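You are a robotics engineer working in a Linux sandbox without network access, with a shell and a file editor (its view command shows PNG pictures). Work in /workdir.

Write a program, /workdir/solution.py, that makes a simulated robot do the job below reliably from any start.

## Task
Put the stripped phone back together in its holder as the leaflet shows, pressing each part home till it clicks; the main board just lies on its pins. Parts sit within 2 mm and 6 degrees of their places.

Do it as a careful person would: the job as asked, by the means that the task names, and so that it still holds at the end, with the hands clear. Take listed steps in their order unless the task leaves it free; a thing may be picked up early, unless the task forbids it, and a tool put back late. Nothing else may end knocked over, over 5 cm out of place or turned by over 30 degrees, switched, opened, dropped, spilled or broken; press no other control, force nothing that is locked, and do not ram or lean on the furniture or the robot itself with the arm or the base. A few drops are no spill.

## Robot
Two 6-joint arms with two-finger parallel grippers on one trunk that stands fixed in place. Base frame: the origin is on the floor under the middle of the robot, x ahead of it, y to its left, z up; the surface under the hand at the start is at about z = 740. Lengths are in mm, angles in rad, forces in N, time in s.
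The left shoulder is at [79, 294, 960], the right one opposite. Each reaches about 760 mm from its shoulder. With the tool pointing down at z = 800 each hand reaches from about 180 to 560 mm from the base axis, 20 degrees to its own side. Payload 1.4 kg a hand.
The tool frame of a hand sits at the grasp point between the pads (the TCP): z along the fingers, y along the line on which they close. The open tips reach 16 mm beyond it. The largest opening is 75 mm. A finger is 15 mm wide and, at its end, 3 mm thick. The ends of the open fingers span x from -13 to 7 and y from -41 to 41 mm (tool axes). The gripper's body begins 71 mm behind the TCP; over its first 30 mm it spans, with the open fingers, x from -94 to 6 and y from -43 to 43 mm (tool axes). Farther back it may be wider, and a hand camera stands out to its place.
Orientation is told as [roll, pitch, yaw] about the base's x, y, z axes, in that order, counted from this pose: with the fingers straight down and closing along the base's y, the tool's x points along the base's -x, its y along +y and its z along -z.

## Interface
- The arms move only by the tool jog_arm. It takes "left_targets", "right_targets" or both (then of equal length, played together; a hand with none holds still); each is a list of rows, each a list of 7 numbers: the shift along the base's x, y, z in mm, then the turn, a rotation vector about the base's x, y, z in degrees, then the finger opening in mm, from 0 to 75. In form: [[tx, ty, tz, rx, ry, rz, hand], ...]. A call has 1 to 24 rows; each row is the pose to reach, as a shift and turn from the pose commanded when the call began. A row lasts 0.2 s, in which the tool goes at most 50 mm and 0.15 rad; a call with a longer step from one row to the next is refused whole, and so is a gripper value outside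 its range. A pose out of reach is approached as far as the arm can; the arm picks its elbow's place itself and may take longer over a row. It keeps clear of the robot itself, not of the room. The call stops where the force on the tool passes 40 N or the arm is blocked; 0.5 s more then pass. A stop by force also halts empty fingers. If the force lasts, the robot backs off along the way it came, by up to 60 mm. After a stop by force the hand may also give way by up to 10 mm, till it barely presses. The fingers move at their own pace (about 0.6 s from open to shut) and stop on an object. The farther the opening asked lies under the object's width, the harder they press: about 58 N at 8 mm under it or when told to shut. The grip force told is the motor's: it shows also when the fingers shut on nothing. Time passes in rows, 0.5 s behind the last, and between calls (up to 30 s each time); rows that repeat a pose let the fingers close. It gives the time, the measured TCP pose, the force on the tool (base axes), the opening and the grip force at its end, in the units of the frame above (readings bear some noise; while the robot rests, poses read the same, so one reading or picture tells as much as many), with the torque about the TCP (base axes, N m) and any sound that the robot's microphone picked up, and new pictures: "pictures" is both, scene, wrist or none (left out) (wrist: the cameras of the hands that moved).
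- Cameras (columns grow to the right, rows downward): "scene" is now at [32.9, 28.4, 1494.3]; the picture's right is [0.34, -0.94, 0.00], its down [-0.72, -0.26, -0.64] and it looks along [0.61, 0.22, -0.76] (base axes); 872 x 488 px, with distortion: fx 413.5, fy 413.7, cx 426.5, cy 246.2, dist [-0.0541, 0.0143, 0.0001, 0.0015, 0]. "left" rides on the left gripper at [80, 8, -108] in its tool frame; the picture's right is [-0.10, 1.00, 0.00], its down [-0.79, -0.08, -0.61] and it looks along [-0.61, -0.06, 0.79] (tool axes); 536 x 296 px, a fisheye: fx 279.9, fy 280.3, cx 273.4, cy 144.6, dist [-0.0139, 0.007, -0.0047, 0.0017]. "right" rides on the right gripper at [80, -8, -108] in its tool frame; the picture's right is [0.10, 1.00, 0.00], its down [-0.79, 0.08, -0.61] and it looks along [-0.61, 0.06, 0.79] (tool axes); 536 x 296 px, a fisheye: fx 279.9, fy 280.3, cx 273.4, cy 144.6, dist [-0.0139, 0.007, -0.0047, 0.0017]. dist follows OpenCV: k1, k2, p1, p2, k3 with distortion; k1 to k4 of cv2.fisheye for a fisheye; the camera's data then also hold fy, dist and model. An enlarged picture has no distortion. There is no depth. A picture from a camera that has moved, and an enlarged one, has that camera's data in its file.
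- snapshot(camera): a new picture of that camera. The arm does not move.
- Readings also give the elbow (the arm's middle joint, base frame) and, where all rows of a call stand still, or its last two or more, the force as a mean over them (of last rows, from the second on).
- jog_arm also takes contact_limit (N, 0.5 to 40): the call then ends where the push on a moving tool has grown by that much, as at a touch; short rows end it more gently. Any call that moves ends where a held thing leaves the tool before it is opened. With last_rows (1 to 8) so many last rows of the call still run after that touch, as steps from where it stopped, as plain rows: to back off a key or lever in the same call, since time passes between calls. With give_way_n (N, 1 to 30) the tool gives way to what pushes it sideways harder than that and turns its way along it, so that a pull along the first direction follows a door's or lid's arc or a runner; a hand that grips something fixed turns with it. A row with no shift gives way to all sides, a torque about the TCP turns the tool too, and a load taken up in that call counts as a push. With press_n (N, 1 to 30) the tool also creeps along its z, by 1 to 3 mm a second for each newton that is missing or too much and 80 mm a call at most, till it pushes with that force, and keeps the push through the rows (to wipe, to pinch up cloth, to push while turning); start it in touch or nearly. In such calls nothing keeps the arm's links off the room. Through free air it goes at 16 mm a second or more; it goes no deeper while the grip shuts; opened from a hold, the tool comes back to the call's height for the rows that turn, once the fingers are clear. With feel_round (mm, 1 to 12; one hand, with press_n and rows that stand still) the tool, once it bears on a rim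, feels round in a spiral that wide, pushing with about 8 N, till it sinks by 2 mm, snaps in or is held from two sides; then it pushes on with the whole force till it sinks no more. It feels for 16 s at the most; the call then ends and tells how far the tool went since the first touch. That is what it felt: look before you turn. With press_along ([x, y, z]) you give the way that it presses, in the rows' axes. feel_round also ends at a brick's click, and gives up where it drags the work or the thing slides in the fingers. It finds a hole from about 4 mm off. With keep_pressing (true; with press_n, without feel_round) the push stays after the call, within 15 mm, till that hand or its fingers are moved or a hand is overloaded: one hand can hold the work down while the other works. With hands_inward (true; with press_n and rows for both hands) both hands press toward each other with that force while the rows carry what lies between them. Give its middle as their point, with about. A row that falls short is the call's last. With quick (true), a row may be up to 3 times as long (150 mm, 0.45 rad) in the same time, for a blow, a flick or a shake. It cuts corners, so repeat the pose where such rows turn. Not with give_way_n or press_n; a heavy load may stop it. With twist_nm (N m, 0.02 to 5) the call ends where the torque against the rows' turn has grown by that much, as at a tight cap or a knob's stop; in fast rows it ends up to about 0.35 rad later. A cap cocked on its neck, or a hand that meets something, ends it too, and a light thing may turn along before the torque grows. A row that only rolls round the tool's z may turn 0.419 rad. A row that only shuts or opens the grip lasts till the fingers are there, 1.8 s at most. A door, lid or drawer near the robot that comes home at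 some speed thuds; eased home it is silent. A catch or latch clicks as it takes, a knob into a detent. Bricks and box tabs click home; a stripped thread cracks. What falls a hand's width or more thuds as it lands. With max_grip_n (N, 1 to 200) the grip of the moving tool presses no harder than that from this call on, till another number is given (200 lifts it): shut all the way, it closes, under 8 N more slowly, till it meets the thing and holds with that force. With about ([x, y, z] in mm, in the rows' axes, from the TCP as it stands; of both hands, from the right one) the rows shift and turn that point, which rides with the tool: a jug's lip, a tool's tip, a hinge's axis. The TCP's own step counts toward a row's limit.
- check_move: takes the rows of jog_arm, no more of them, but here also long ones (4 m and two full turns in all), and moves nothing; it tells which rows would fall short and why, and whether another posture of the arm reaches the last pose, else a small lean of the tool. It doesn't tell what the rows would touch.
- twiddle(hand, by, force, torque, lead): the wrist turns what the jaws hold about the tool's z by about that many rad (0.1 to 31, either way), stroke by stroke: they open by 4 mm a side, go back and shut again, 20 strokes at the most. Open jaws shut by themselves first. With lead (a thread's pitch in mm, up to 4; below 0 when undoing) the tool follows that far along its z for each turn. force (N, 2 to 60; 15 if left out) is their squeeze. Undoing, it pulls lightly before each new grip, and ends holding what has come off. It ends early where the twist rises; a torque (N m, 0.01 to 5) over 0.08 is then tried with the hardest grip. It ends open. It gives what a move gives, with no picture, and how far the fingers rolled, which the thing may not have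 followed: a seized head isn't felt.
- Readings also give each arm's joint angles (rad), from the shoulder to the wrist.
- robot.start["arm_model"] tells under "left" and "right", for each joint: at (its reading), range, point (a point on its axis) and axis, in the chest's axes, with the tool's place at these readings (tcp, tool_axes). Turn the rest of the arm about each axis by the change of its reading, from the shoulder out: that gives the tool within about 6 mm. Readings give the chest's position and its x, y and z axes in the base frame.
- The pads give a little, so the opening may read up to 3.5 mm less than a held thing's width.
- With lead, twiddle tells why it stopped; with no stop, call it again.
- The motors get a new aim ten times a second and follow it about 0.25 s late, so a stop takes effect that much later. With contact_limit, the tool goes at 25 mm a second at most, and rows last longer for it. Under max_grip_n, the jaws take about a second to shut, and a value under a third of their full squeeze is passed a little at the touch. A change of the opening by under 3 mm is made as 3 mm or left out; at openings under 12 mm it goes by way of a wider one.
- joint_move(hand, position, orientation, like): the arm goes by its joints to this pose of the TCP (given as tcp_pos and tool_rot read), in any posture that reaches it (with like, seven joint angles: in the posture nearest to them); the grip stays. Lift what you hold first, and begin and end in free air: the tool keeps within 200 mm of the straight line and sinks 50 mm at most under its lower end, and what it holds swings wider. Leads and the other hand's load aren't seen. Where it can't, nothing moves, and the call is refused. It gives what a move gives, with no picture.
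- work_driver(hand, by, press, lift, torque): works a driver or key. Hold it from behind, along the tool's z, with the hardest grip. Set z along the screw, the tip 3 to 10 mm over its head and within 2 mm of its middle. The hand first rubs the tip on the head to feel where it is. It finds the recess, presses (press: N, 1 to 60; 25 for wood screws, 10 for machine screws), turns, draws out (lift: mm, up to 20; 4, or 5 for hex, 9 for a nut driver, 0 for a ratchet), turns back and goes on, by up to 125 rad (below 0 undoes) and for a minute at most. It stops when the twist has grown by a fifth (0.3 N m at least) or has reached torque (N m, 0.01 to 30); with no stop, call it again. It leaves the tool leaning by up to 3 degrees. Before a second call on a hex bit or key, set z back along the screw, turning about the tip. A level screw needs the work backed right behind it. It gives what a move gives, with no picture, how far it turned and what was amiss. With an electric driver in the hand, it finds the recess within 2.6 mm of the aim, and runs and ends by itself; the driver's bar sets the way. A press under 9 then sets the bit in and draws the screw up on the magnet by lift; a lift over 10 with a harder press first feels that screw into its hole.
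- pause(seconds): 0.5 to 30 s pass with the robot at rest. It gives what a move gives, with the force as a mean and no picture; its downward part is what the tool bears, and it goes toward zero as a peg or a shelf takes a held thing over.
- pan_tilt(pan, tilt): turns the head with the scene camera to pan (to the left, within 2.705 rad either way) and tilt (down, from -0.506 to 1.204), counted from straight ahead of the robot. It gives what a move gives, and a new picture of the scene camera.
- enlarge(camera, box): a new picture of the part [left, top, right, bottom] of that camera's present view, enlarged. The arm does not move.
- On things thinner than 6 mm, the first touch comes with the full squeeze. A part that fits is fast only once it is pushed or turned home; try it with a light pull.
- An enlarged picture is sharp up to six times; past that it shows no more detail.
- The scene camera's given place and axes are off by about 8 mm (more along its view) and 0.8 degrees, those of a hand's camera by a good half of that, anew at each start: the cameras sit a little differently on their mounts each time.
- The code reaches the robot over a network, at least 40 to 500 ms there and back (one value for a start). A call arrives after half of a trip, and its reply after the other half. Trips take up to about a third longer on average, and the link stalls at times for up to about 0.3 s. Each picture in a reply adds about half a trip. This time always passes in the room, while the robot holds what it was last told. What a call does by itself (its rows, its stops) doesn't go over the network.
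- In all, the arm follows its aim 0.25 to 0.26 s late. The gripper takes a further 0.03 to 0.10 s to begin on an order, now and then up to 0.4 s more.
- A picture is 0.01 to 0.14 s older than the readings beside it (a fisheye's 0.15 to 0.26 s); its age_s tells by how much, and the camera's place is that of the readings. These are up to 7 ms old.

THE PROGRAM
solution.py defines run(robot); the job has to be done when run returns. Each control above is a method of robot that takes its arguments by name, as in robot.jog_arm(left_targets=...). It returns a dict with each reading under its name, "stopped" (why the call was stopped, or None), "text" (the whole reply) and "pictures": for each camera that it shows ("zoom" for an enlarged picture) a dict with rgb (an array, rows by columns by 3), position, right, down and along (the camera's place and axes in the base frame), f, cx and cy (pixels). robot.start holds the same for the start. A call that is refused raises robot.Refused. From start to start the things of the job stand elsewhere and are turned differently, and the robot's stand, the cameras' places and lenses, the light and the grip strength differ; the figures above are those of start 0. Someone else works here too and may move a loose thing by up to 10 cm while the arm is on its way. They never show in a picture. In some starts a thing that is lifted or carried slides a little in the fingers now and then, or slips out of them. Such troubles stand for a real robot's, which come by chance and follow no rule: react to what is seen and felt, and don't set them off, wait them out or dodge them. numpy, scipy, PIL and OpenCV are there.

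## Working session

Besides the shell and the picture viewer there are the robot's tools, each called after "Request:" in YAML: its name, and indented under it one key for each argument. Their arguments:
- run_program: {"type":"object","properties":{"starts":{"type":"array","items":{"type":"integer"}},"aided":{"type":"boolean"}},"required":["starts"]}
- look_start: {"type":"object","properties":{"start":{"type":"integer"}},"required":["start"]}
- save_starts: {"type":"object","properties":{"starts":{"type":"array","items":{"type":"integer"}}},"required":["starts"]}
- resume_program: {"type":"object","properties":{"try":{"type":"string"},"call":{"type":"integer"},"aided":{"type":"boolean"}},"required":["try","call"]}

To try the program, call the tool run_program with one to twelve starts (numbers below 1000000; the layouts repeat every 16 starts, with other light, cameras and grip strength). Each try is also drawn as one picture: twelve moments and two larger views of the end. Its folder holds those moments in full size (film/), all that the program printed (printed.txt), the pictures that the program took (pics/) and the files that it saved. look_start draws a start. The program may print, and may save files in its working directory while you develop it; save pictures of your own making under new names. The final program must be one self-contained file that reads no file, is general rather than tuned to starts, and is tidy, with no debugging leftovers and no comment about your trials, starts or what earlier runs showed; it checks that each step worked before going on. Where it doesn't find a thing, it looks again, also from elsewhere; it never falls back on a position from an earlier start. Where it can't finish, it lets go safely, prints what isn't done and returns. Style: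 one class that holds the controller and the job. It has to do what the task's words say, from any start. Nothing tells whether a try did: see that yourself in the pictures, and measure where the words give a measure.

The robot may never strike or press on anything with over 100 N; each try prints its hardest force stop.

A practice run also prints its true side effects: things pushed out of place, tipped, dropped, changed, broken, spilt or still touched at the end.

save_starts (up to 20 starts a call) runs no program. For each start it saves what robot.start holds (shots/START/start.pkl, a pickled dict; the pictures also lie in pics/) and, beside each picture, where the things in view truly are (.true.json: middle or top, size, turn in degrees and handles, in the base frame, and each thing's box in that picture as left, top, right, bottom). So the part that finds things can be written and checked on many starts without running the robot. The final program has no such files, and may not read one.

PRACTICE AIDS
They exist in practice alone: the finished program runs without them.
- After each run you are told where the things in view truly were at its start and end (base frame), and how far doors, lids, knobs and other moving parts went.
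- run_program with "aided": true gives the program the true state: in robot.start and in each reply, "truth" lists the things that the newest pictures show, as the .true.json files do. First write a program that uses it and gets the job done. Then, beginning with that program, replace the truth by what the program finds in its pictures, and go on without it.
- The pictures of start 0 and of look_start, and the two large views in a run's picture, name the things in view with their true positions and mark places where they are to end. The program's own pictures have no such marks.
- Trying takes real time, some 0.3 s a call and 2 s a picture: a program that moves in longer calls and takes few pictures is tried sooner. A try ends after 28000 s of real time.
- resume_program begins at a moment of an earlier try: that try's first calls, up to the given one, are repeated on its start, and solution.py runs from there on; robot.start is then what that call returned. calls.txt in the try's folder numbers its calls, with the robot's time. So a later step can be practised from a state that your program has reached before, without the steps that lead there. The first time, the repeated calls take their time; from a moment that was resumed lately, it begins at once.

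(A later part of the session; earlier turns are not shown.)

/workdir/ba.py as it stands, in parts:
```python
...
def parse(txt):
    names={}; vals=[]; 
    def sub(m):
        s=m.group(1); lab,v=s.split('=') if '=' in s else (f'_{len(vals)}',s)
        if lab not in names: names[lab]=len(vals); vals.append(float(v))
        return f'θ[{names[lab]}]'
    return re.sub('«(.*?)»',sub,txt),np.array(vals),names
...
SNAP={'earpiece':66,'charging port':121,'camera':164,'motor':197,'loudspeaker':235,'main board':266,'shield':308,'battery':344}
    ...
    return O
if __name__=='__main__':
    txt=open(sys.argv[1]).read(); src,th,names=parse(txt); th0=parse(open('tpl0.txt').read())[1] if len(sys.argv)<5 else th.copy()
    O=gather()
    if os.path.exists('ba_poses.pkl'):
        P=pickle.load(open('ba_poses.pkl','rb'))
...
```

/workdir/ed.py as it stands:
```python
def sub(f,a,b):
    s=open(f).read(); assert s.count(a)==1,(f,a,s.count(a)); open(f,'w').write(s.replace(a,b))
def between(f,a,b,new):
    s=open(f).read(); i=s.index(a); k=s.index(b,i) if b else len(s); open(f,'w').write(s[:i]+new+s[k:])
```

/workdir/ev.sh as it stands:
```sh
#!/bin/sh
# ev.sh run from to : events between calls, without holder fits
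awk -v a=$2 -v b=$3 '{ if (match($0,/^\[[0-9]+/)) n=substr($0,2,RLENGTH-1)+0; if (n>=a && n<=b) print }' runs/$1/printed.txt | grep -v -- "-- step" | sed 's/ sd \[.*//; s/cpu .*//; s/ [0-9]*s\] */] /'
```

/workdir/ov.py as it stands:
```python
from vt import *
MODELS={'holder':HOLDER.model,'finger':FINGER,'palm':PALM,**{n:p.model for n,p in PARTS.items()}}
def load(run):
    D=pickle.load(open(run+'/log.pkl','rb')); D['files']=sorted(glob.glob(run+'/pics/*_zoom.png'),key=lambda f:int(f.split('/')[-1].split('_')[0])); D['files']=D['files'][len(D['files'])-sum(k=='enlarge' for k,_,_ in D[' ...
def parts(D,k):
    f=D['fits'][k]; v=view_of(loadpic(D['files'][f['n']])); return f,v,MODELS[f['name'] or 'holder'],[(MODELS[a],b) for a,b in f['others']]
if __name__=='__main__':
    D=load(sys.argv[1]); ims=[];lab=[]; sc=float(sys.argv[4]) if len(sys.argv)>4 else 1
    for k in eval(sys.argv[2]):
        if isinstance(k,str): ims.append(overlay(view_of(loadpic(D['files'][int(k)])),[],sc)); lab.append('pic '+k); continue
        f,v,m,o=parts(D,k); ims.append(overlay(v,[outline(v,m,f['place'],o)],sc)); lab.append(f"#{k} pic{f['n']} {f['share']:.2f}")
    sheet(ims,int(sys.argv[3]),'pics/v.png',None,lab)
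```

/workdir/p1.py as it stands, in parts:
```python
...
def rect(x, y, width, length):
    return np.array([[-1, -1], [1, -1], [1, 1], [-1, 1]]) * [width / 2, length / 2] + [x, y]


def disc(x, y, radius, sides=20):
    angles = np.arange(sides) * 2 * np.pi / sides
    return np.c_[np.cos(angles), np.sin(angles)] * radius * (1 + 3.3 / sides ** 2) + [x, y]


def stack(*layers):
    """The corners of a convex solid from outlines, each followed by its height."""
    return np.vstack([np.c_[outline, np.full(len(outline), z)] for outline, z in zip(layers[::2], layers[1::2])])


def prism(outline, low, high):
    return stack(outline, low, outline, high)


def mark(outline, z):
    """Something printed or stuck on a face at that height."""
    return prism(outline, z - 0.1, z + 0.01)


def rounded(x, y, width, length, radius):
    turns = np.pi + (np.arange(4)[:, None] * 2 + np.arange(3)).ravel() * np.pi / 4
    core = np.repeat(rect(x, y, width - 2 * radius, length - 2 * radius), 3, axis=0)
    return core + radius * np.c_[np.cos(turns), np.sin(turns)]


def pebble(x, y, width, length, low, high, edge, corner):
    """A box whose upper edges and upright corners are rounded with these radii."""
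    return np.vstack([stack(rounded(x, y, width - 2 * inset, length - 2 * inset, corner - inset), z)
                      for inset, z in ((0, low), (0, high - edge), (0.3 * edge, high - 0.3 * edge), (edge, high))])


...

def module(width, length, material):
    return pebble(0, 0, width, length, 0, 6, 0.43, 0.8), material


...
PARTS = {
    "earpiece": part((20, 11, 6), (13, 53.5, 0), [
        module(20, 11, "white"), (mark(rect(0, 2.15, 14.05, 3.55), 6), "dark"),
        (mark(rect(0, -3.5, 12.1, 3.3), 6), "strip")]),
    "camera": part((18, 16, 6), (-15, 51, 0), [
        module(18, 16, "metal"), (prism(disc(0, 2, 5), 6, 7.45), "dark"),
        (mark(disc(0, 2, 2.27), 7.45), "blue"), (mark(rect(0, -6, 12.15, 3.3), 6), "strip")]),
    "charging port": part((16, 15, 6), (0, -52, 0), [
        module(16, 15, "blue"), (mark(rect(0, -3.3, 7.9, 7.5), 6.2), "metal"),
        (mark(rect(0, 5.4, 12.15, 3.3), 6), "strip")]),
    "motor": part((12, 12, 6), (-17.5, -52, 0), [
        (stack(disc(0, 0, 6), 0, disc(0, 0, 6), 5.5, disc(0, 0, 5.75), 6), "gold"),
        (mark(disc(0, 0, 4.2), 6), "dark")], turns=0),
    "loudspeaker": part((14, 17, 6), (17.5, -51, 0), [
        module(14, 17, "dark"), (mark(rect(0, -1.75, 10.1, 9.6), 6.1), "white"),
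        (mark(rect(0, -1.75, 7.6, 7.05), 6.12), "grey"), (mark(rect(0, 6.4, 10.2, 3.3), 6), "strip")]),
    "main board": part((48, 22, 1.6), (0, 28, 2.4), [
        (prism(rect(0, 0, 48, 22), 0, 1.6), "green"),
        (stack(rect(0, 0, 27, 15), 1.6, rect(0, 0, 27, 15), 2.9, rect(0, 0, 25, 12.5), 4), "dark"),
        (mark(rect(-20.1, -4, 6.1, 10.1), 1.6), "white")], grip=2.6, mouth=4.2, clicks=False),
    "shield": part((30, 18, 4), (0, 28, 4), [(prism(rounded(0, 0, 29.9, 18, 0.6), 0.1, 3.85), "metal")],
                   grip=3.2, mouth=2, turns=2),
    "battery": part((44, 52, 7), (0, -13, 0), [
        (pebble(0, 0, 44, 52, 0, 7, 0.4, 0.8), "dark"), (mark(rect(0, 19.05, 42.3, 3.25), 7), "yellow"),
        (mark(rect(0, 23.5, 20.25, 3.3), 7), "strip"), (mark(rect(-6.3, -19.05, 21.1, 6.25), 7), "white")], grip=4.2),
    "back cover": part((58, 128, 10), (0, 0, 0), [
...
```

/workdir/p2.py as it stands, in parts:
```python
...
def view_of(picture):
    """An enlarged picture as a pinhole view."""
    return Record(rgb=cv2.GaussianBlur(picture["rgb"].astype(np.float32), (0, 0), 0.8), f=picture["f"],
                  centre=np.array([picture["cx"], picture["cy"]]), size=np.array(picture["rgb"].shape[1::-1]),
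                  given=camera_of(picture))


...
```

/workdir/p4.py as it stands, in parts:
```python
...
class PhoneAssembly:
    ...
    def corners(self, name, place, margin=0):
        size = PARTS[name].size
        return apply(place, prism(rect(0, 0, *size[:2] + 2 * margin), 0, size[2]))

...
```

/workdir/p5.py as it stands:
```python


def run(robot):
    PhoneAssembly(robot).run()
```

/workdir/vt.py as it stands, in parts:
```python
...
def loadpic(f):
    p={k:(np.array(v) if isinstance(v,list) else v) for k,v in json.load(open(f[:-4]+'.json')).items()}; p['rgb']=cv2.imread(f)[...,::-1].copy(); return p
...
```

```bash
cd /workdir && python3 - <<'E'
s=open('p1.py').read()
i=s.index('def module('); k=s.index('BENCH =')
t=s[i:k]
def sub(a,b):
    global t
    assert t.count(a)==1,a; t=t.replace(a,b)
sub('return pebble(0, 0, width, length, 0, 6, 0.43, 0.8), material','return bevelled(pebble(0, 0, width, length, «mh=0.5», 6, «0.43», «0.8»), «mc=0.4»), material')
t='''def bevelled(corners, inset, low=0):
    foot = corners[:12, :2]
    half = foot.max(0)
    return np.vstack([stack(foot * (half - inset) / half, low), corners])
'''+t
sub('rect(0, 2.15, 14.05, 3.55)','rect(0, «2.15», «14.05», «3.55»)'); sub('rect(0, -3.5, 12.1, 3.3)','rect(0, «-3.5», «12.1», «3.3»)')
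sub('disc(0, 2, 5), 6, 7.45','disc(0, «ly=2», «5»), 6, «lz=7.45»'); sub('disc(0, 2, 2.27), 7.45','disc(0, «ly=2», «2.27»), «lz=7.45»'); sub('rect(0, -6, 12.15, 3.3)','rect(0, «-6», «12.15», «3.3»)')
sub('rect(0, -3.3, 7.9, 7.5), 6.2','rect(0, «-3.3», «7.9», «7.5»), «6.2»'); sub('rect(0, 5.4, 12.15, 3.3)','rect(0, «5.4», «12.15», «3.3»)')
sub('stack(disc(0, 0, 6), 0, disc(0, 0, 6), 5.5, disc(0, 0, 5.75), 6)','stack(disc(0, 0, «5.4»), 0, disc(0, 0, 6), «0.65», disc(0, 0, 6), «5.6», disc(0, 0, «5.6»), 6)'); sub('disc(0, 0, 4.2), 6','disc(0, 0, «4.2»), «6.02»')
sub('rect(0, -1.75, 10.1, 9.6), 6.1','rect(0, «sy=-1.75», «10.1», «9.6»), 6.1'); sub('rect(0, -1.75, 7.6, 7.05)','rect(0, «sy=-1.75», «7.6», «7.05»)'); sub('rect(0, 6.4, 10.2, 3.3)','rect(0, «6.4», «10.2», «3.3»)')
sub('prism(rect(0, 0, 48, 22), 0, 1.6)','prism(rect(0, 0, 48, «22»), «0», 1.6)')
sub('stack(rect(0, 0, 27, 15), 1.6, rect(0, 0, 27, 15), 2.9, rect(0, 0, 25, 12.5), 4)','stack(rect(0, 0, «cw=27», «cl=15»), 1.6, rect(0, 0, «cw=27», «cl=15»), «2.9», rect(0, 0, «25», «12.5»), «4»)')
sub('rect(-20.1, -4, 6.1, 10.1)','rect(«-20.1», «-4», «6.1», «10.1»)')
sub('prism(rounded(0, 0, 29.9, 18, 0.6), 0.1, 3.85)','prism(rounded(0, 0, 29.9, «18», «0.6»), «0.1», 3.85)')
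sub('(pebble(0, 0, 44, 52, 0, 7, 0.4, 0.8), "dark")','(bevelled(pebble(0, 0, 44, 52, «0.5», 7, «0.4», «0.8»), «0.4»), "dark")')
sub('rect(0, 19.05, 42.3, 3.25)','rect(0, «19.05», «42.3», «3.25»)'); sub('rect(0, 23.5, 20.25, 3.3)','rect(0, «23.5», «20.25», «3.3»)'); sub('rect(-6.3, -19.05, 21.1, 6.25)','rect(«-6.3», «-19.05», «21.1», «6.25»)')
open('tpl4.txt','w').write(t)
b=open('ba.py').read()
i=b.index('SNAP={'); k=b.index("if __name__")
b=b[:i]+'''SNAP=dict.fromkeys(['earpiece','camera','charging port','motor','loudspeaker','shield','battery'])
def gather():
    O=[]
    for r in sorted(glob.glob('runs/022*')):
        D=load(r); cnt={}
        for k,f in enumerate(D['fits']):
            name=f['name'] or 'holder'
            if f['share']<(0.68 if name in('holder','main board') else 0.8) or f['place'][2,3]>400 or name=='back cover': continue
            seated=[n for n,p in f['others'] if n in SNAP and np.allclose(inv(f['guess'])@p,PARTS[n].seat,atol=1e-3)] if name=='holder' else []
            key=(name,len(seated)); cnt[key]=cnt.get(key,0)+1
            if name=='holder' and not seated or cnt[key]>(3 if name=='holder' else 5): continue
            O.append(dict(name=name,view=view_of(loadpic(D['files'][f['n']])),others=[o for o in f['others'] if o[0] not in seated],place=f['place'],p0=f['place'],seated=seated,tag=f'{r[14:]}#{k}'))
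    return O
'''+b[k:]
b=b.replace("th0=parse(open('tpl0.txt').read())[1] if len(sys.argv)<5 else th.copy()","th0=th.copy()").replace('ba_poses.pkl','ba2_poses.pkl')
b+='''    for nm in PARTS:
        e=[norm(o['place'][:3,3])-norm(o['p0'][:3,3]) for o in O if o['name']==nm]
        if e: print(nm,len(e),'range change %.2f sd %.2f'%(np.mean(e),np.std(e)))
'''
open('ba2.py','w').write(b)
E
rm -f ba2_poses.pkl; time python3 ba2.py tpl4.txt tpl5.txt 6 | grep -v "^    \(\*\|(p\)" | cut -c1-420
```

```text
0 0.36 {'earpiece': (0.885, 0.3), 'camera': (0.779, 0.476), 'holder': (0.792, 0.383), 'charging port': (0.887, 0.338), 'motor': (0.958, 0.22), 'loudspeaker': (0.938, 0.181), 'main board': (0.854, 0.399), 'shield': (0.884, 0.331), 'battery': (0.86, 0.402)}
1 0.35 {'earpiece': (0.911, 0.193), 'camera': (0.862, 0.438), 'holder': (0.811, 0.363), 'charging port': (0.916, 0.247), 'motor': (0.953, 0.201), 'loudspeaker': (0.952, 0.145), 'main board': (0.893, 0.363), 'shield': (0.924, 0.284), 'battery': (0.892, 0.274)}
2 0.21 {'earpiece': (0.929, 0.209), 'camera': (0.845, 0.449), 'holder': (0.817, 0.366), 'charging port': (0.894, 0.3), 'motor': (0.954, 0.194), 'loudspeaker': (0.952, 0.147), 'main board': (0.904, 0.371), 'shield': (0.922, 0.28), 'battery': (0.895, 0.275)}
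3 0.26 {'earpiece': (0.925, 0.194), 'camera': (0.865, 0.468), 'holder': (0.815, 0.357), 'charging port': (0.914, 0.251), 'motor': (0.959, 0.2), 'loudspeaker': (0.951, 0.15), 'main board': (0.908, 0.356), 'shield': (0.929, 0.291), 'battery': (0.892, 0.268)}
4 0.22 {'earpiece': (0.918, 0.197), 'camera': (0.858, 0.446), 'holder': (0.818, 0.366), 'charging port': (0.891, 0.307), 'motor': (0.955, 0.199), 'loudspeaker': (0.951, 0.153), 'main board': (0.912, 0.351), 'shield': (0.923, 0.278), 'battery': (0.892, 0.27)}
5 0.22 {'earpiece': (0.918, 0.198), 'camera': (0.859, 0.457), 'holder': (0.815, 0.358), 'charging port': (0.921, 0.254), 'motor': (0.954, 0.198), 'loudspeaker': (0.947, 0.151), 'main board': (0.916, 0.356), 'shield': (0.925, 0.291), 'battery': (0.892, 0.269)}
def bevelled(corners, inset, low=0):
    foot = corners[:12, :2]
    half = foot.max(0)
    return np.vstack([stack(foot * (half - inset) / half, low), corners])
def module(width, length, material):
    return bevelled(pebble(0, 0, width, length, 0.21, 6, 0.42, 0.71), 0.07), material


# In the order of the leaflet.
PARTS = {
    "earpiece": part((20, 11, 6), (13, 53.5, 0), [
        module(20, 11, "white"), (mark(rect(0, 2.12, 14.05, 3.62), 6), "dark"),
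        (mark(rect(0, -3.48, 12.06, 3.29), 6), "strip")]),
    "camera": part((18, 16, 6), (-15, 51, 0), [
        module(18, 16, "metal"), (prism(disc(0, 1.99, 4.88), 6, 7.39), "dark"),
        (mark(disc(0, 1.99, 2.23), 7.39), "blue"), (mark(rect(0, -6.12, 12.07, 3.36), 6), "strip")]),
    "charging port": part((16, 15, 6), (0, -52, 0), [
        module(16, 15, "blue"), (mark(rect(0, -3.3, 7.9, 7.5), 6.2), "metal"),
        (mark(rect(0, 5.41, 12.11, 3.32), 6), "strip")]),
    "motor": part((12, 12, 6), (-17.5, -52, 0), [
        (stack(disc(0, 0, 5.17), 0, disc(0, 0, 6), 0.62, disc(0, 0, 6), 5.63, disc(0, 0, 5.68), 6), "gold"),
        (mark(disc(0, 0, 4.23), 6.17), "dark")], turns=0),
    "loudspeaker": part((14, 17, 6), (17.5, -51, 0), [
        module(14, 17, "dark"), (mark(rect(0, -1.73, 9.96, 9.52), 6.1), "white"),
        (mark(rect(0, -1.73, 7.61, 7.11), 6.12), "grey"), (mark(rect(0, 6.41, 10.11, 3.31), 6), "strip")]),
    "main board": part((48, 22, 1.6), (0, 28, 2.4), [
        (prism(rect(0, 0, 48, 21.9), -0.38, 1.6), "green"),
        (stack(rect(0, 0, 26.99, 14.92), 1.6, rect(0, 0, 26.99, 14.92), 2.64, rect(0, 0, 25.21, 12.61), 3.86), "dark"),
        (mark(rect(-20.08, -3.96, 5.98, 10.31), 1.6), "white")], grip=2.6, mouth=4.2, clicks=False),
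    "shield": part((30, 18, 4), (0, 28, 4), [(prism(rounded(0, 0, 29.9, 18.02, 0.84), 0.28, 3.85), "metal")],
                   grip=3.2, mouth=2, turns=2),
    "battery": part((44, 52, 7), (0, -13, 0), [
        (bevelled(pebble(0, 0, 44, 52, 0.05, 7, 0.4, 0.79), 0.03), "dark"), (mark(rect(0, 19.07, 42.33, 3.27), 7), "yellow"),
        (mark(rect(0, 23.55, 20.23, 3.41), 7), "strip"), (mark(rect(-6.41, -19.11, 21.09, 6.27), 7), "white")], grip=4.2),
    "back cover": part((58, 128, 10), (0, 0, 0), [
        (pebble(0, 0, 58, 128, 0.6, 10, 1.1, 2.75), "orange"), (prism(rect(0, -64, 8.65, 0.03), 3.1, 5.9), "dark"),
        *[(mark(disc(x, y, 0.6, 6), 10), "grey") for x in (14, 17, 20) for y in (-55, -52, -49)],
        (mark(disc(-15, 53, 7), 10), "dark"), (mark(disc(-2, 53, 1.95, 12), 10), "white")], grip=6.5, back=14),
}

HOLDER = Record(size=np.array([100.0, 164, 0]), turns=1, model=build(
      for wall in walls(*PARTS[name].seat[:2, 3], *PARTS[name].size[:2] + 0.55, WALL)],
        (-15, 45.5, 14.15), (13, 50.35, 16.25), (0, 10.6, 20.1), (0, -46.95, 12.15), (17.5, -44.95, 10.1)]],
      for x, y in ((-20, 34), (20, 25))], shade=0))


unsure [(17, np.float64(-3.3), np.float64(0.5)), (18, np.float64(7.9), np.float64(0.5)), (19, np.float64(7.5), np.float64(0.5)), (20, np.float64(6.2), np.float64(0.5)), (24, np.float64(5.17), np.float64(0.11)), (43, np.float64(25.21), np.float64(0.14)), (44, np.float64(12.61), np.float64(0.34))]
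{'earpiece': [0.05, 0.26, 0.09, -0.0], 'camera': [-0.04, 0.31, 0.03, -0.01], 'charging port': [-0.02, -0.05, 0.27, 0.01], 'motor': [0.05, -0.04, 0.12, -0.0], 'loudspeaker': [-0.12, -0.14, 0.9, -0.0], 'shield': [0.0, 0.49, 0.06, -0.0], 'battery': [0.0, 0.0, 0.0, 0.0]}
[(137, 'camera', '15#18', np.float64(0.68)), (304, 'camera', '8#16', np.float64(0.68))]
earpiece 30 range change -0.29 sd 0.39
camera 36 range change -0.34 sd 1.58
charging port 34 range change -0.26 sd 0.56
motor 39 range change -2.54 sd 2.16
loudspeaker 23 range change -0.68 sd 0.66
main board 24 range change -0.25 sd 0.14
shield 18 range change -0.88 sd 1.00
battery 8 range change 0.15 sd 0.16
real	1m20.139s
user	2m22.055s
sys	0m2.759s
```

```bash
cd /workdir && python3 - <<'E'
from ed import *
f='p1.py'
sub(f,'pebble(0, 0, width, length, 0, 6, 0.43, 0.8)','pebble(0, 0, width, length, 0.1, 6, 0.42, 0.75)')
sub(f,'(prism(disc(0, 2, 5), 6, 7.45), "dark")','(prism(disc(0, 2, 4.9), 6, 7.4), "dark")')
sub(f,'(mark(disc(0, 2, 2.27), 7.45), "blue"), (mark(rect(0, -6, 12.15, 3.3), 6), "strip")','(mark(disc(0, 2, 2.25), 7.4), "blue"), (mark(rect(0, -6.1, 12.1, 3.35), 6), "strip")')
sub(f,'''(stack(disc(0, 0, 6), 0, disc(0, 0, 6), 5.5, disc(0, 0, 5.75), 6), "gold"),
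        (mark(disc(0, 0, 4.2), 6), "dark")]''','''(stack(disc(0, 0, 5.2), 0, disc(0, 0, 6), 0.62, disc(0, 0, 6), 5.63, disc(0, 0, 5.68), 6), "gold"),
        (mark(disc(0, 0, 4.23), 6.17), "dark")]''')
sub(f,'(prism(rect(0, 0, 48, 22), 0, 1.6), "green")','(prism(rect(0, 0, 48, 21.9), -0.3, 1.6), "green")')
sub(f,'rect(0, 0, 27, 15), 2.9, rect(0, 0, 25, 12.5), 4)','rect(0, 0, 27, 15), 2.7, rect(0, 0, 25.2, 12.6), 3.9)')
sub(f,'rect(-20.1, -4, 6.1, 10.1)','rect(-20.1, -4, 6, 10.3)')
sub(f,'prism(rounded(0, 0, 29.9, 18, 0.6), 0.1, 3.85)','prism(rounded(0, 0, 29.9, 18, 0.85), 0.25, 3.85)')
E
./ev.sh 022_start4 181 246 | grep -v "fit#[0-9]* H " | grep -v force; echo; ./ev.sh 022_start13 113 150 | grep -v "fit#[0-9]* H "| grep -v force; echo; ./ev.sh 022_start15 175 300 | grep -v force
```

```text
[181] PLAN motor left 90 -34 -0.03 from [-104.4 -55.8 -22.5 -0.0 -0.0 0.0] to [-17.5 -52.0 0.0 0.0 0.0 0.0] 
[185] fit#39 motor 0.95 97 [0.0 -1.3 -0.7 -0.0 -0.0 0.0]
[186] lined 1 [7.5 0.1 17.8 -1.2 -2.3 -0.1]
[192] lined 6 [0.5 0.5 0.1 6.7 -1.1 0.6]
[195] gripped [(11.5, 8.5), (11.0, 23.9)] [0.4 0.4 0.2 6.7 -1.1 0.6]
[198] fit#41 motor WIDE 0.88 86 [-1.8 -0.3 -4.5 -0.5 7.6 -0.1]
[201] fit#42 motor WIDE 0.94 87 [-0.4 -0.1 -3.9 2.5 -4.5 -0.0]
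With the motor: it is not clear how it sits in the fingers.
[204] fit#44 motor WIDE 0.91 85 [-2.1 -0.5 -5.6 -2.6 8.9 0.4]
[207] fit#45 motor 0.83 84 [-0.4 -0.2 -0.3 1.3 0.0 -0.0]
[207] seen [4.7 5.9 29.7 3.9 -1.6 -0.5] (true [485.0, -11.0, 810.0] -92.00 10 [806.0, 815.0])
[211] lined 4 [1.3 1.3 6.7 -0.0 -0.9 2.3]
[213] fit#47 motor 0.79 84 [-0.0 0.2 0.3 1.1 0.8 -0.0]
[213] seen [1.2 1.9 9.2 1.2 0.1 2.3] (true [480.0, -9.0, 790.0] -89.00 6 [786.0, 793.0])
[214] lined 1 [0.6 1.2 4.4 0.9 0.2 2.4]
[215] down [1.6 -1.8 0.8 -0.2 -0.7 2.0] [-6.0, 4.0, 5.9]
[217] fit#49 motor 0.85 82 [0.2 0.2 0.2 -0.1 -0.0 0.0]
[217] seen [0.5 0.0 2.4 -0.4 -0.8 2.2] (true [478.0, -8.0, 782.0] -90.00 3 [779.0, 786.0])
[218] down [1.2 -0.9 1.4 -0.9 -1.7 1.9] [-6.6, 4.3, 5.7]
[224] fit#51 motor 0.92 63 [-1.2 0.2 0.2 -0.7 2.8 -0.0]
[224] INSPECTED [-0.5 -0.1 1.2 -0.7 2.8 1.8] (0.51 1.59) (true [478.0, -7.0, 781.0] -91.00 0 [778.0, 784.0])
[227] lined 2 [0.9 1.7 6.8 2.7 4.8 -3.8]
[228] down [1.3 -0.6 1.1 1.8 4.5 -3.9] [-2.8, 0.9, 4.4]
[234] fit#53 motor 0.89 47 [0.8 0.2 1.3 0.9 0.9 0.0]
[234] INSPECTED [0.3 0.1 2.3 0.9 0.9 1.7] (0.37 2.51) (true [479.0, -8.0, 781.0] -92.00 0 [778.0, 784.0])
[235] lined 0 [1.9 3.9 12.7 3.0 3.4 -4.0]
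[236] down [0.9 -0.4 1.1 1.3 2.9 -4.2] [-5.0, 1.6, 4.6]
[242] fit#55 motor 0.87 46 [0.1 0.2 1.2 1.3 -0.0 -0.0]
[242] INSPECTED [0.4 0.3 2.2 1.3 -0.0 1.7] (0.43 2.33) (true [479.0, -8.0, 781.0] -92.00 0 [778.0, 784.0])
[243] lined 0 [2.1 4.4 13.4 2.5 1.8 -4.1]
[244] down [0.8 -0.1 1.2 0.8 1.5 -4.2] [-6.3, 3.4, 5.0]
[245] HEARD snap

[113] PLAN charging port right 0 6 0.16 from [107.7 10.1 -22.5 -0.0 -0.0 -67.5] to [0.0 -52.0 0.0 0.0 0.0 0.0] 
[118] fit#25 charging port 0.99 186 [2.2 1.1 -1.5 0.4 -0.0 -2.5]
[118] lined 0 [-5.8 -0.7 17.6 -0.6 1.3 2.6]
[121] lined 3 [-0.2 0.4 -0.4 -4.5 1.3 -0.3]
[124] gripped [(15.5, 7.8), (15.1, 20.7)] [-0.3 0.7 -0.4 -4.5 1.3 -0.3]
[127] fit#27 charging port 0.94 143 [-0.0 0.1 -0.0 1.4 -0.6 0.5]
[127] seen [2.5 2.7 16.8 2.6 -0.3 -0.4] (true [479.0, -28.0, 795.0] -90.00 2 [791.0, 798.0])
[127] lined 0 [2.5 2.7 14.3 2.6 -0.3 -0.4]
With the charging port: the place is out of reach.
With the charging port: the place is out of reach.
[129] lined 1 [-1.0 -0.5 5.2 0.3 0.4 0.9]
[130] down [2.3 -1.0 -2.8 0.2 -0.5 0.9] [-6.2, -2.2, 4.8]
[132] PLAN charging port right 0 6 0.16 from [108.5 6.7 -22.6 0.0 0.0 -68.5] to [0.0 -52.0 0.0 0.0 0.0 0.0] 
[135] fit#28 charging port 0.84 202 [0.1 -1.5 -1.8 0.0 0.2 -0.6]

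[175] PLAN motor left 90 -34 0.14 from [-104.4 -55.8 -22.5 0.0 0.0 -0.0] to [-17.5 -52.0 0.0 0.0 0.0 0.0] 
[179] fit#34 motor 1.00 95 [0.6 -2.7 0.1 -0.0 -0.0 0.1]
[180] lined 1 [3.9 0.7 9.0 0.3 -1.3 -0.4]
[183] lined 3 [0.2 -0.7 -0.1 4.2 -0.5 0.2]
[186] gripped [(10.9, 21.0), (10.9, 20.6)] [-0.1 -1.0 -0.1 4.2 -0.4 0.1]
[189] fit#35 H 0.74 238 [1.7 -0.4 0.3 -0.1 -0.2 0.2]
[189] fit#36 motor 0.83 82 [0.0 -0.0 -0.1 -0.3 0.8 -0.0]
[189] seen [-0.0 2.8 11.6 0.8 0.4 -0.4] (true [481.0, -8.0, 791.0] -90.00 1 [788.0, 794.0])
[193] lined 4 [0.0 -0.0 0.9 -3.5 -0.7 2.5]
[195] fit#37 H 0.74 321 [-0.7 0.0 -0.3 0.2 0.1 0.1]
[195] fit#38 motor 0.89 80 [-0.0 -0.0 0.4 -0.1 0.5 -0.0]
[195] seen [0.3 -0.3 3.5 -4.0 -0.3 2.4] (true [478.0, -8.0, 783.0] -87.00 4 [780.0, 787.0])
[210] lined 15 [1.0 2.0 6.2 -7.1 0.8 -3.4]
[211] down [4.2 -0.7 2.3 -11.2 -1.7 -2.1] [-5.0, 2.3, 6.3]
[213] fit#39 H 0.68 278 [0.7 -0.9 -0.3 -0.6 0.0 0.1]
[213] fit#40 motor 0.83 81 [-0.0 -0.1 0.4 0.0 -0.1 -0.0]
[213] seen [2.7 1.1 3.9 -11.7 -1.7 -1.4] (true [480.0, -10.0, 783.0] -90.00 12 [779.0, 788.0])
[216] fit#41 H 0.75 316 [-0.7 0.7 0.1 0.1 0.0 0.0]
[216] fit#42 motor 0.88 81 [-0.2 0.1 -0.3 1.0 2.0 0.0]
[216] seen [2.5 1.9 8.6 -12.9 0.6 -0.0] (true [482.0, -11.0, 788.0] -89.00 14 [784.0, 793.0])
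[246] lined 30 [-1.8 -7.5 1.8 -9.9 -3.7 -24.8]
With the motor: the hand does not line up.
[249] fit#43 H 0.82 277 [0.6 -0.4 0.3 -0.1 -0.0 -0.0]
[249] fit#44 motor 0.91 80 [0.1 0.0 0.6 -0.1 3.1 -0.0]
[249] seen [-3.1 -1.0 17.6 -2.2 1.7 1.9] (true [477.0, -4.0, 798.0] -91.00 5 [794.0, 802.0])
[276] lined 27 [-1.1 -0.6 -0.1 0.6 -3.8 2.4]
[278] fit#45 H 0.72 294 [-2.2 1.1 -2.3 -0.0 0.0 0.2]
[278] fit#46 motor 0.82 80 [0.1 -0.0 0.4 -0.1 -0.4 -0.0]
[278] seen [2.0 1.5 3.3 0.7 -5.7 2.0] (true [480.0, -9.0, 783.0] -91.00 4 [780.0, 786.0])
```

```bash
cd /workdir && ls && cat mk.sh && wc -l p*.py && cat p1.py
```

```text
an4.py
an4b.py
an5.py
an6.py
ba.py
ba2.py
ba2_poses.pkl
ba_poses.pkl
bv.py
cal1.py
cal2.py
db.pkl
db.py
dev.py
devlib.py
e1.py
e2.py
e3.py
e4.py
e5.py
ed.py
ev.sh
fg.py
fg2.py
fm.py
fm0.pkl
fm1.pkl
fm2.pkl
fm2.py
fm3.pkl
fm3.py
fm4.py
fm5.pkl
fm5.py
geo.py
id1.pkl
id1.py
id2.py
id3.py
kin.py
lg.py
mk.sh
mount.pkl
mv.py
obs.pkl
obs5.pkl
ov.py
p1.py
p1_old.py
p2.py
p3.py
p4.py
p4_old.py
p4_v2.py
p4_v3.py
p5.py
pg.py
pics
plot.py
pm0.py
reach.py
rf.py
runs
shots
solution.py
sp.py
st.py
start0
t1.py
t2.py
t3.py
t4.py
t5.py
t6.py
t7.py
t8.py
t9.py
tpl0.txt
tpl1.txt
tpl2.txt
tpl3.txt
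tpl4.txt
tpl5.txt
view.py
vt.py
vt1.py
vt2.py
vt3.py
vt4.py
x0.py
x1.py
x2.py
#!/bin/sh
# mk.sh [experiment [run call]]: build solution.py; without argument the final program
if [ -n "$1" ]; then cat p1.py p2.py p3.py p4.py dev.py $1 > solution.py; else cat p1.py p2.py p3.py p4.py p5.py > solution.py; fi
if [ -n "$2" ]; then python3 -c "
import pickle,base64
c=pickle.load(open('runs/$2/log.pkl','rb'))['cks'][$3]
s=open('solution.py').read().replace(\"CHECKPOINT = ''\",'CHECKPOINT = '+repr(base64.b64encode(c).decode())); open('solution.py','w').write(s)"; fi
python3 -c "import solution"
   294 p1.py
   262 p1_old.py
   212 p2.py
    54 p3.py
   749 p4.py
   367 p4_old.py
   439 p4_v2.py
   718 p4_v3.py
     4 p5.py
   100 pg.py
    14 plot.py
    20 pm0.py
  3233 total
"""Put the stripped phone back together in its holder.

All poses are 4 x 4 matrices in the phone's own axes: the origin in the middle of its floor, X across
it, Y toward its camera end, Z up. Lengths are in mm, angles in rad, forces in N.
"""
import itertools
from contextlib import suppress
from types import SimpleNamespace as Record

import cv2
import numpy as np
from numpy.linalg import LinAlgError, inv, norm, solve
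from scipy.spatial import ConvexHull
from scipy.spatial.transform import Rotation


# ---------------------------------------------------------------------------------------- geometry

def pose(x=0.0, y=0.0, z=0.0, yaw=0.0):
    return motion([x, y, z, 0, 0, yaw])


def motion(twist):
    """The pose that a shift and a rotation vector describe."""
    matrix = np.eye(4)
    matrix[:3, :3] = cv2.Rodrigues(np.array(twist[3:], float))[0]
    matrix[:3, 3] = twist[:3]
    return matrix


def twist_of(matrix):
    return np.r_[matrix[:3, 3], Rotation.from_matrix(matrix[:3, :3]).as_rotvec()]


def axes_at(axes, place):
    matrix = np.eye(4)
    matrix[:3, :3] = np.transpose(axes)
    matrix[:3, 3] = place
    return matrix


def apply(matrix, points):
    return np.asarray(points) @ matrix[:3, :3].T + matrix[:3, 3]


def yaw_of(matrix):
    return np.arctan2(matrix[1, 0], matrix[0, 0])


def tilt_of(matrix):
    return np.arccos(np.clip(matrix[2, 2], -1, 1))


def levelled(matrix, z):
    return pose(*matrix[:2, 3], z, yaw_of(matrix))


def apart(first, second):
    """The level distance between two poses."""
    return norm(first[:2, 3] - second[:2, 3])


def differ(first, second, spread):
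    """Whether two poses lie farther apart than that covariance explains."""
    twist = twist_of(inv(first) @ second)
    return twist @ solve(spread, twist) > 18


def slopes(function, size, step=1e-3):
    """The value of a function at zero, and its Jacobian there."""
    value = function(np.zeros(size))
    return value, np.array([(function(d) - value) / step for d in step * np.eye(size)]).T


def variances(*deviations):
    return np.diag(np.square(deviations))


def carried(spread, matrix):
    """The covariance of a twist about the axes of a pose, told in the axes in which that pose is given."""
    slope = slopes(lambda twist: twist_of(matrix @ motion(twist) @ inv(matrix)), 6, 1e-6)[1]
    return slope @ spread @ slope.T


def ramp(start, end, steps):
    return [start + (end - start) * k / steps for k in range(1, steps + 1)]


def rect(x, y, width, length):
    return np.array([[-1, -1], [1, -1], [1, 1], [-1, 1]]) * [width / 2, length / 2] + [x, y]


def disc(x, y, radius, sides=20):
    angles = np.arange(sides) * 2 * np.pi / sides
    return np.c_[np.cos(angles), np.sin(angles)] * radius * (1 + 3.3 / sides ** 2) + [x, y]


def stack(*layers):
    """The corners of a convex solid from outlines, each followed by its height."""
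    return np.vstack([np.c_[outline, np.full(len(outline), z)] for outline, z in zip(layers[::2], layers[1::2])])


def prism(outline, low, high):
    return stack(outline, low, outline, high)


def mark(outline, z):
    """Something printed or stuck on a face at that height."""
    return prism(outline, z - 0.1, z + 0.01)


def rounded(x, y, width, length, radius):
    turns = np.pi + (np.arange(4)[:, None] * 2 + np.arange(3)).ravel() * np.pi / 4
    core = np.repeat(rect(x, y, width - 2 * radius, length - 2 * radius), 3, axis=0)
    return core + radius * np.c_[np.cos(turns), np.sin(turns)]


def pebble(x, y, width, length, low, high, edge, corner):
    """A box whose upper edges and upright corners are rounded with these radii."""
    return np.vstack([stack(rounded(x, y, width - 2 * inset, length - 2 * inset, corner - inset), z)
                      for inset, z in ((0, low), (0, high - edge), (0.3 * edge, high - 0.3 * edge), (edge, high))])


def walls(x, y, width, length, section):
    """Four walls round an opening; their section is given as (distance outward, height)."""
    rings = np.array([stack(rect(x, y, width + 2 * out, length + 2 * out), z) for out, z in section])
    return [(rings[:, [k, (k + 1) % 4]].reshape(-1, 3), "dark") for k in range(4)]


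def build(*solids, shade=0.6):
    """A model, for tracing rays and edges, from convex solids given as (corners, material).
    shade: how much darker its sides look than its top."""
    planes, edges, owners, feet = [], [], [], []
    for index, (corners, _) in enumerate(solids):
        faces = ConvexHull(corners).equations
        faces = faces[np.unique(faces.round(5) + 0.0, axis=0, return_index=True)[1]]
        on_face = (np.abs(corners @ faces[:, :3].T + faces[:, 3]) < 1e-5).astype(int)
        ends = corners[np.argwhere(np.triu(on_face @ on_face.T >= 2, 1))]
        low, high = corners[:, 2].min(), corners[:, 2].max()
        if high - low < 0.2:
            ends = ends[ends[:, :, 2].min(1) == high]
        planes.append(faces)
        edges.append(ends)
        owners += [index] * len(ends)
        feet.append((ends[:, :, 2].max(1) == low) & (high - low > 1))
    return Record(planes=np.vstack(planes).astype(np.float32), edges=np.vstack(edges), owners=np.array(owners),
                  feet=np.concatenate(feet), firsts=np.cumsum([0] + [len(p) for p in planes[:-1]]),
                  materials=np.array([list(COLOURS).index(material) for _, material in solids]), shade=shade)


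def trace(model, origins, rays):
    """How far along each ray the model is met, which of its solids, and how level the face is there."""
    toward = rays.astype(np.float32) @ model.planes[:, :3].T
    toward[np.abs(toward) < 1e-9] = 1e-9
    reach = -(origins.astype(np.float32) @ model.planes[:, :3].T + model.planes[:, 3]) / toward
    enter = np.maximum.reduceat(np.where(toward < 0, reach, -1e9), model.firsts, axis=1)
    leave = np.minimum.reduceat(np.where(toward > 0, reach, 1e9), model.firsts, axis=1)
    enter[(enter > leave) | (enter < 0)] = 1e6
    depth = enter.min(1)
    level = model.planes[np.abs(reach - depth[:, None]).argmin(1), 2] if model.shade else np.ones(len(rays))
    return depth, enter.argmin(1), level


def gap(model, points):
    """About how far the nearest of the points is outside the model."""
    beyond = points @ model.planes[:, :3].T + model.planes[:, 3]
    return np.maximum.reduceat(beyond, model.firsts, axis=1).min()


def tones(rgb):
    """Brightness and two hues on a logarithmic scale, so that their steps hardly depend on the light."""
    mix = np.array([[1 / 3, 1 / 3, 1 / 3], [2, 0, -2], [-2, 4, -2]], np.float32)
    return np.log(np.maximum(rgb, 0) + 15, dtype=np.float32) @ mix.T


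def pixels(image, points):
    points = points.astype(np.float32)
    return cv2.remap(image, points[..., 0], points[..., 1], cv2.INTER_CUBIC, borderMode=cv2.BORDER_REPLICATE)


# ------------------------------------------------------------------------------ the phone, the hand

COLOURS = dict(mat=(150, 137, 112), metal=(170, 170, 168), steel=(170, 170, 168), dark=(55, 55, 57),
               grey=(85, 85, 88), white=(215, 212, 205), strip=(210, 125, 45), pink=(210, 140, 160),
               blue=(45, 80, 165), green=(25, 95, 60), gold=(175, 135, 45), yellow=(220, 180, 60),
               orange=(200, 100, 50), hand=(55, 55, 55))
MATERIALS = np.array(list(COLOURS))
TONES = tones(np.array(list(COLOURS.values())))
SHINY = np.isin(MATERIALS, ["metal", "steel"])

MAT = -30.5
STAND = MAT + 8
WALL = [(0, 0), (0, 2.1), (0.5, 2.75), (1.15, 2.75), (1.15, 0)]


def part(size, seat, solids, grip=3.2, back=0.0, mouth=2.5, turns=1, clicks=True):
    """size: of the body; seat: its foot's place in the phone; grip: how far the fingertips reach below its top;
    back: how far behind its middle they take it; mouth: how far over the seat it finds its guides;
    turns: how many ways round it fits (0: any)."""
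    return Record(size=np.array(size, float), seat=pose(*seat), model=build(*solids), grip=grip, back=back,
                  mouth=mouth, turns=turns, clicks=clicks)


def module(width, length, material):
    return pebble(0, 0, width, length, 0.1, 6, 0.42, 0.75), material


# In the order of the leaflet.
PARTS = {
    "earpiece": part((20, 11, 6), (13, 53.5, 0), [
        module(20, 11, "white"), (mark(rect(0, 2.15, 14.05, 3.55), 6), "dark"),
        (mark(rect(0, -3.5, 12.1, 3.3), 6), "strip")]),
    "camera": part((18, 16, 6), (-15, 51, 0), [
        module(18, 16, "metal"), (prism(disc(0, 2, 4.9), 6, 7.4), "dark"),
        (mark(disc(0, 2, 2.25), 7.4), "blue"), (mark(rect(0, -6.1, 12.1, 3.35), 6), "strip")]),
    "charging port": part((16, 15, 6), (0, -52, 0), [
        module(16, 15, "blue"), (mark(rect(0, -3.3, 7.9, 7.5), 6.2), "metal"),
        (mark(rect(0, 5.4, 12.15, 3.3), 6), "strip")]),
    "motor": part((12, 12, 6), (-17.5, -52, 0), [
        (stack(disc(0, 0, 5.2), 0, disc(0, 0, 6), 0.62, disc(0, 0, 6), 5.63, disc(0, 0, 5.68), 6), "gold"),
        (mark(disc(0, 0, 4.23), 6.17), "dark")], turns=0),
    "loudspeaker": part((14, 17, 6), (17.5, -51, 0), [
        module(14, 17, "dark"), (mark(rect(0, -1.75, 10.1, 9.6), 6.1), "white"),
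        (mark(rect(0, -1.75, 7.6, 7.05), 6.12), "grey"), (mark(rect(0, 6.4, 10.2, 3.3), 6), "strip")]),
    "main board": part((48, 22, 1.6), (0, 28, 2.4), [
        (prism(rect(0, 0, 48, 21.9), -0.3, 1.6), "green"),
        (stack(rect(0, 0, 27, 15), 1.6, rect(0, 0, 27, 15), 2.7, rect(0, 0, 25.2, 12.6), 3.9), "dark"),
        (mark(rect(-20.1, -4, 6, 10.3), 1.6), "white")], grip=2.6, mouth=4.2, clicks=False),
    "shield": part((30, 18, 4), (0, 28, 4), [(prism(rounded(0, 0, 29.9, 18, 0.85), 0.25, 3.85), "metal")],
                   grip=3.2, mouth=2, turns=2),
    "battery": part((44, 52, 7), (0, -13, 0), [
        (pebble(0, 0, 44, 52, 0, 7, 0.4, 0.8), "dark"), (mark(rect(0, 19.05, 42.3, 3.25), 7), "yellow"),
        (mark(rect(0, 23.5, 20.25, 3.3), 7), "strip"), (mark(rect(-6.3, -19.05, 21.1, 6.25), 7), "white")], grip=4.2),
    "back cover": part((58, 128, 10), (0, 0, 0), [
        (pebble(0, 0, 58, 128, 0.6, 10, 1.1, 2.75), "orange"), (prism(rect(0, -64, 8.65, 0.03), 3.1, 5.9), "dark"),
        *[(mark(disc(x, y, 0.6, 6), 10), "grey") for x in (14, 17, 20) for y in (-55, -52, -49)],
        (mark(disc(-15, 53, 7), 10), "dark"), (mark(disc(-2, 53, 1.95, 12), 10), "white")], grip=6.5, back=14),
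}

HOLDER = Record(size=np.array([100.0, 164, 0]), turns=1, model=build(
    (pebble(0, 0, 100, 164, MAT, -17.4, 0.4, 5.2), "dark"),
    (pebble(0, 0, 58, 128, -6, -0.05, 0.7, 2.7), "dark"),
    (prism(rect(0, 0, 51.6, 124.3), -4, 0), "metal"),
    *[(prism(rect(0, y, 31.3, 11.8), -17.4, -2), "metal") for y in (-70, 70)],
    *[(mark(disc(x, y, 0.9, 6), -0.7), "dark") for x in (-9, 9) for y in (-70, 70)],
    *walls(0, 0, 51.6, 124.3, [(0, 0), (0, 2.5), (0.7, 2.5), (2.05, 0)]),
    *[wall for name in ("camera", "earpiece", "charging port", "loudspeaker", "motor", "battery")
      for wall in walls(*PARTS[name].seat[:2, 3], *PARTS[name].size[:2] + 0.55, WALL)],
    *[(mark(rect(x, y, width, 3.25), 0), "strip") for x, y, width in [
        (-15, 45.5, 14.15), (13, 50.35, 16.25), (0, 10.6, 20.1), (0, -46.95, 12.15), (17.5, -44.95, 10.1)]],
    (prism(rect(0, 28, 12, 12), 0, 2.25), "pink"),
    *[(prism(rect(x, 28.7, 7, 18.6), 0, 2.4), "steel") for x in (-20.5, 20.5)],
    *[(stack(disc(x, y, 1.3, 8), 2.4, disc(x, y, 1.3, 8), 5.35, disc(x, y, 0.4, 8), 7.4), "steel")
      for x, y in ((-20, 34), (20, 25))], shade=0))

BENCH = build((prism(rect(0, 0, 520, 240), MAT - 6, MAT), "mat"), (prism(rect(0, 0, 2000, 2000), MAT - 50, MAT - 6), "mat"))

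# The finger on the tool's +y side, from its pad's plane: its solids, and the stretches of its outline that the
# hand's camera sees, each with a number of points.
FINGER = build(
    (np.array([[6.5, 0, 16.2], [-5.2, 0, 16.2], [6.5, 3.2, 16.2], [-5.2, 3.2, 16.2],
               [6.5, 0, -12], [-31, 0, -12], [6.5, 8, -12], [-31, 8, -12]]), "hand"),
    (np.array([[6.5, 0, -12], [-31, 0, -12], [6.5, 8, -12], [-31, 8, -12],
               [6.5, 0, -71], [-86, 0, -71], [6.5, 38, -71], [-86, 38, -71]]), "hand"))
FINGER_OUTLINE = [((5.74, 6.8, -6), (5.79, 3.08, 14.99), 14), ((6.31, 2.28, 15.23), (6.46, 1.31, 15.32), 3),
                  ((6.38, 0.1, 16.05), (-3, 0.06, 16.2), 10), ((-6, 0.04, 15.15), (-22, 0.18, -2.45), 12),
                  ((-22, 0.36, -2.23), (-40, 1.51, -22.49), 8)]
PALM = build((prism(rect(-44, 0, 100, 86), -110, -71), "hand"))
PAD = np.array([(x, 0, z) for x in np.arange(6.4, -24, -0.5) for z in np.arange(16.1, 0, -0.5)
                if x > -4.7 - 0.91 * (16.1 - z)])
FINGER_POINTS = np.vstack([np.linspace(a, b, 12) for a, b in FINGER.edges])
WRIST_POINTS = np.array([*itertools.product((-94, 6), (-43, 43), (-71, -101)),
                         *itertools.product((60, 100), (-28, 0, 28), (-92, -135))])
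MIRROR = np.diag([1.0, -1, 1, 1])
DOWN = axes_at([[0, -1, 0], [-1, 0, 0], [0, 0, -1]], [0, 0, 0])


def hand_scene(tool, opening):
    finger = pose(y=opening / 2)
    return [(FINGER, tool @ finger), (FINGER, tool @ MIRROR @ finger), (PALM, tool)]


def hand_points(opening):
    finger = FINGER_POINTS + [0, opening / 2, 0]
    return np.vstack([finger, finger * [1, -1, 1], WRIST_POINTS])


def fingers_at(place, turn, lean, depth):
    """The tool's pose with its pads that deep below a place, turned about the vertical and leaning forward."""
    tool = pose(yaw=turn) @ motion([0, 0, 0, lean, 0, 0]) @ DOWN
    pad = apply(tool, PAD)
    lowest = pad[:, 2].min()
    tool[:3, 3] = -np.r_[pad[pad[:, 2] <= lowest + depth, :2].mean(0), lowest + depth]
    return pose(*place) @ tool
```

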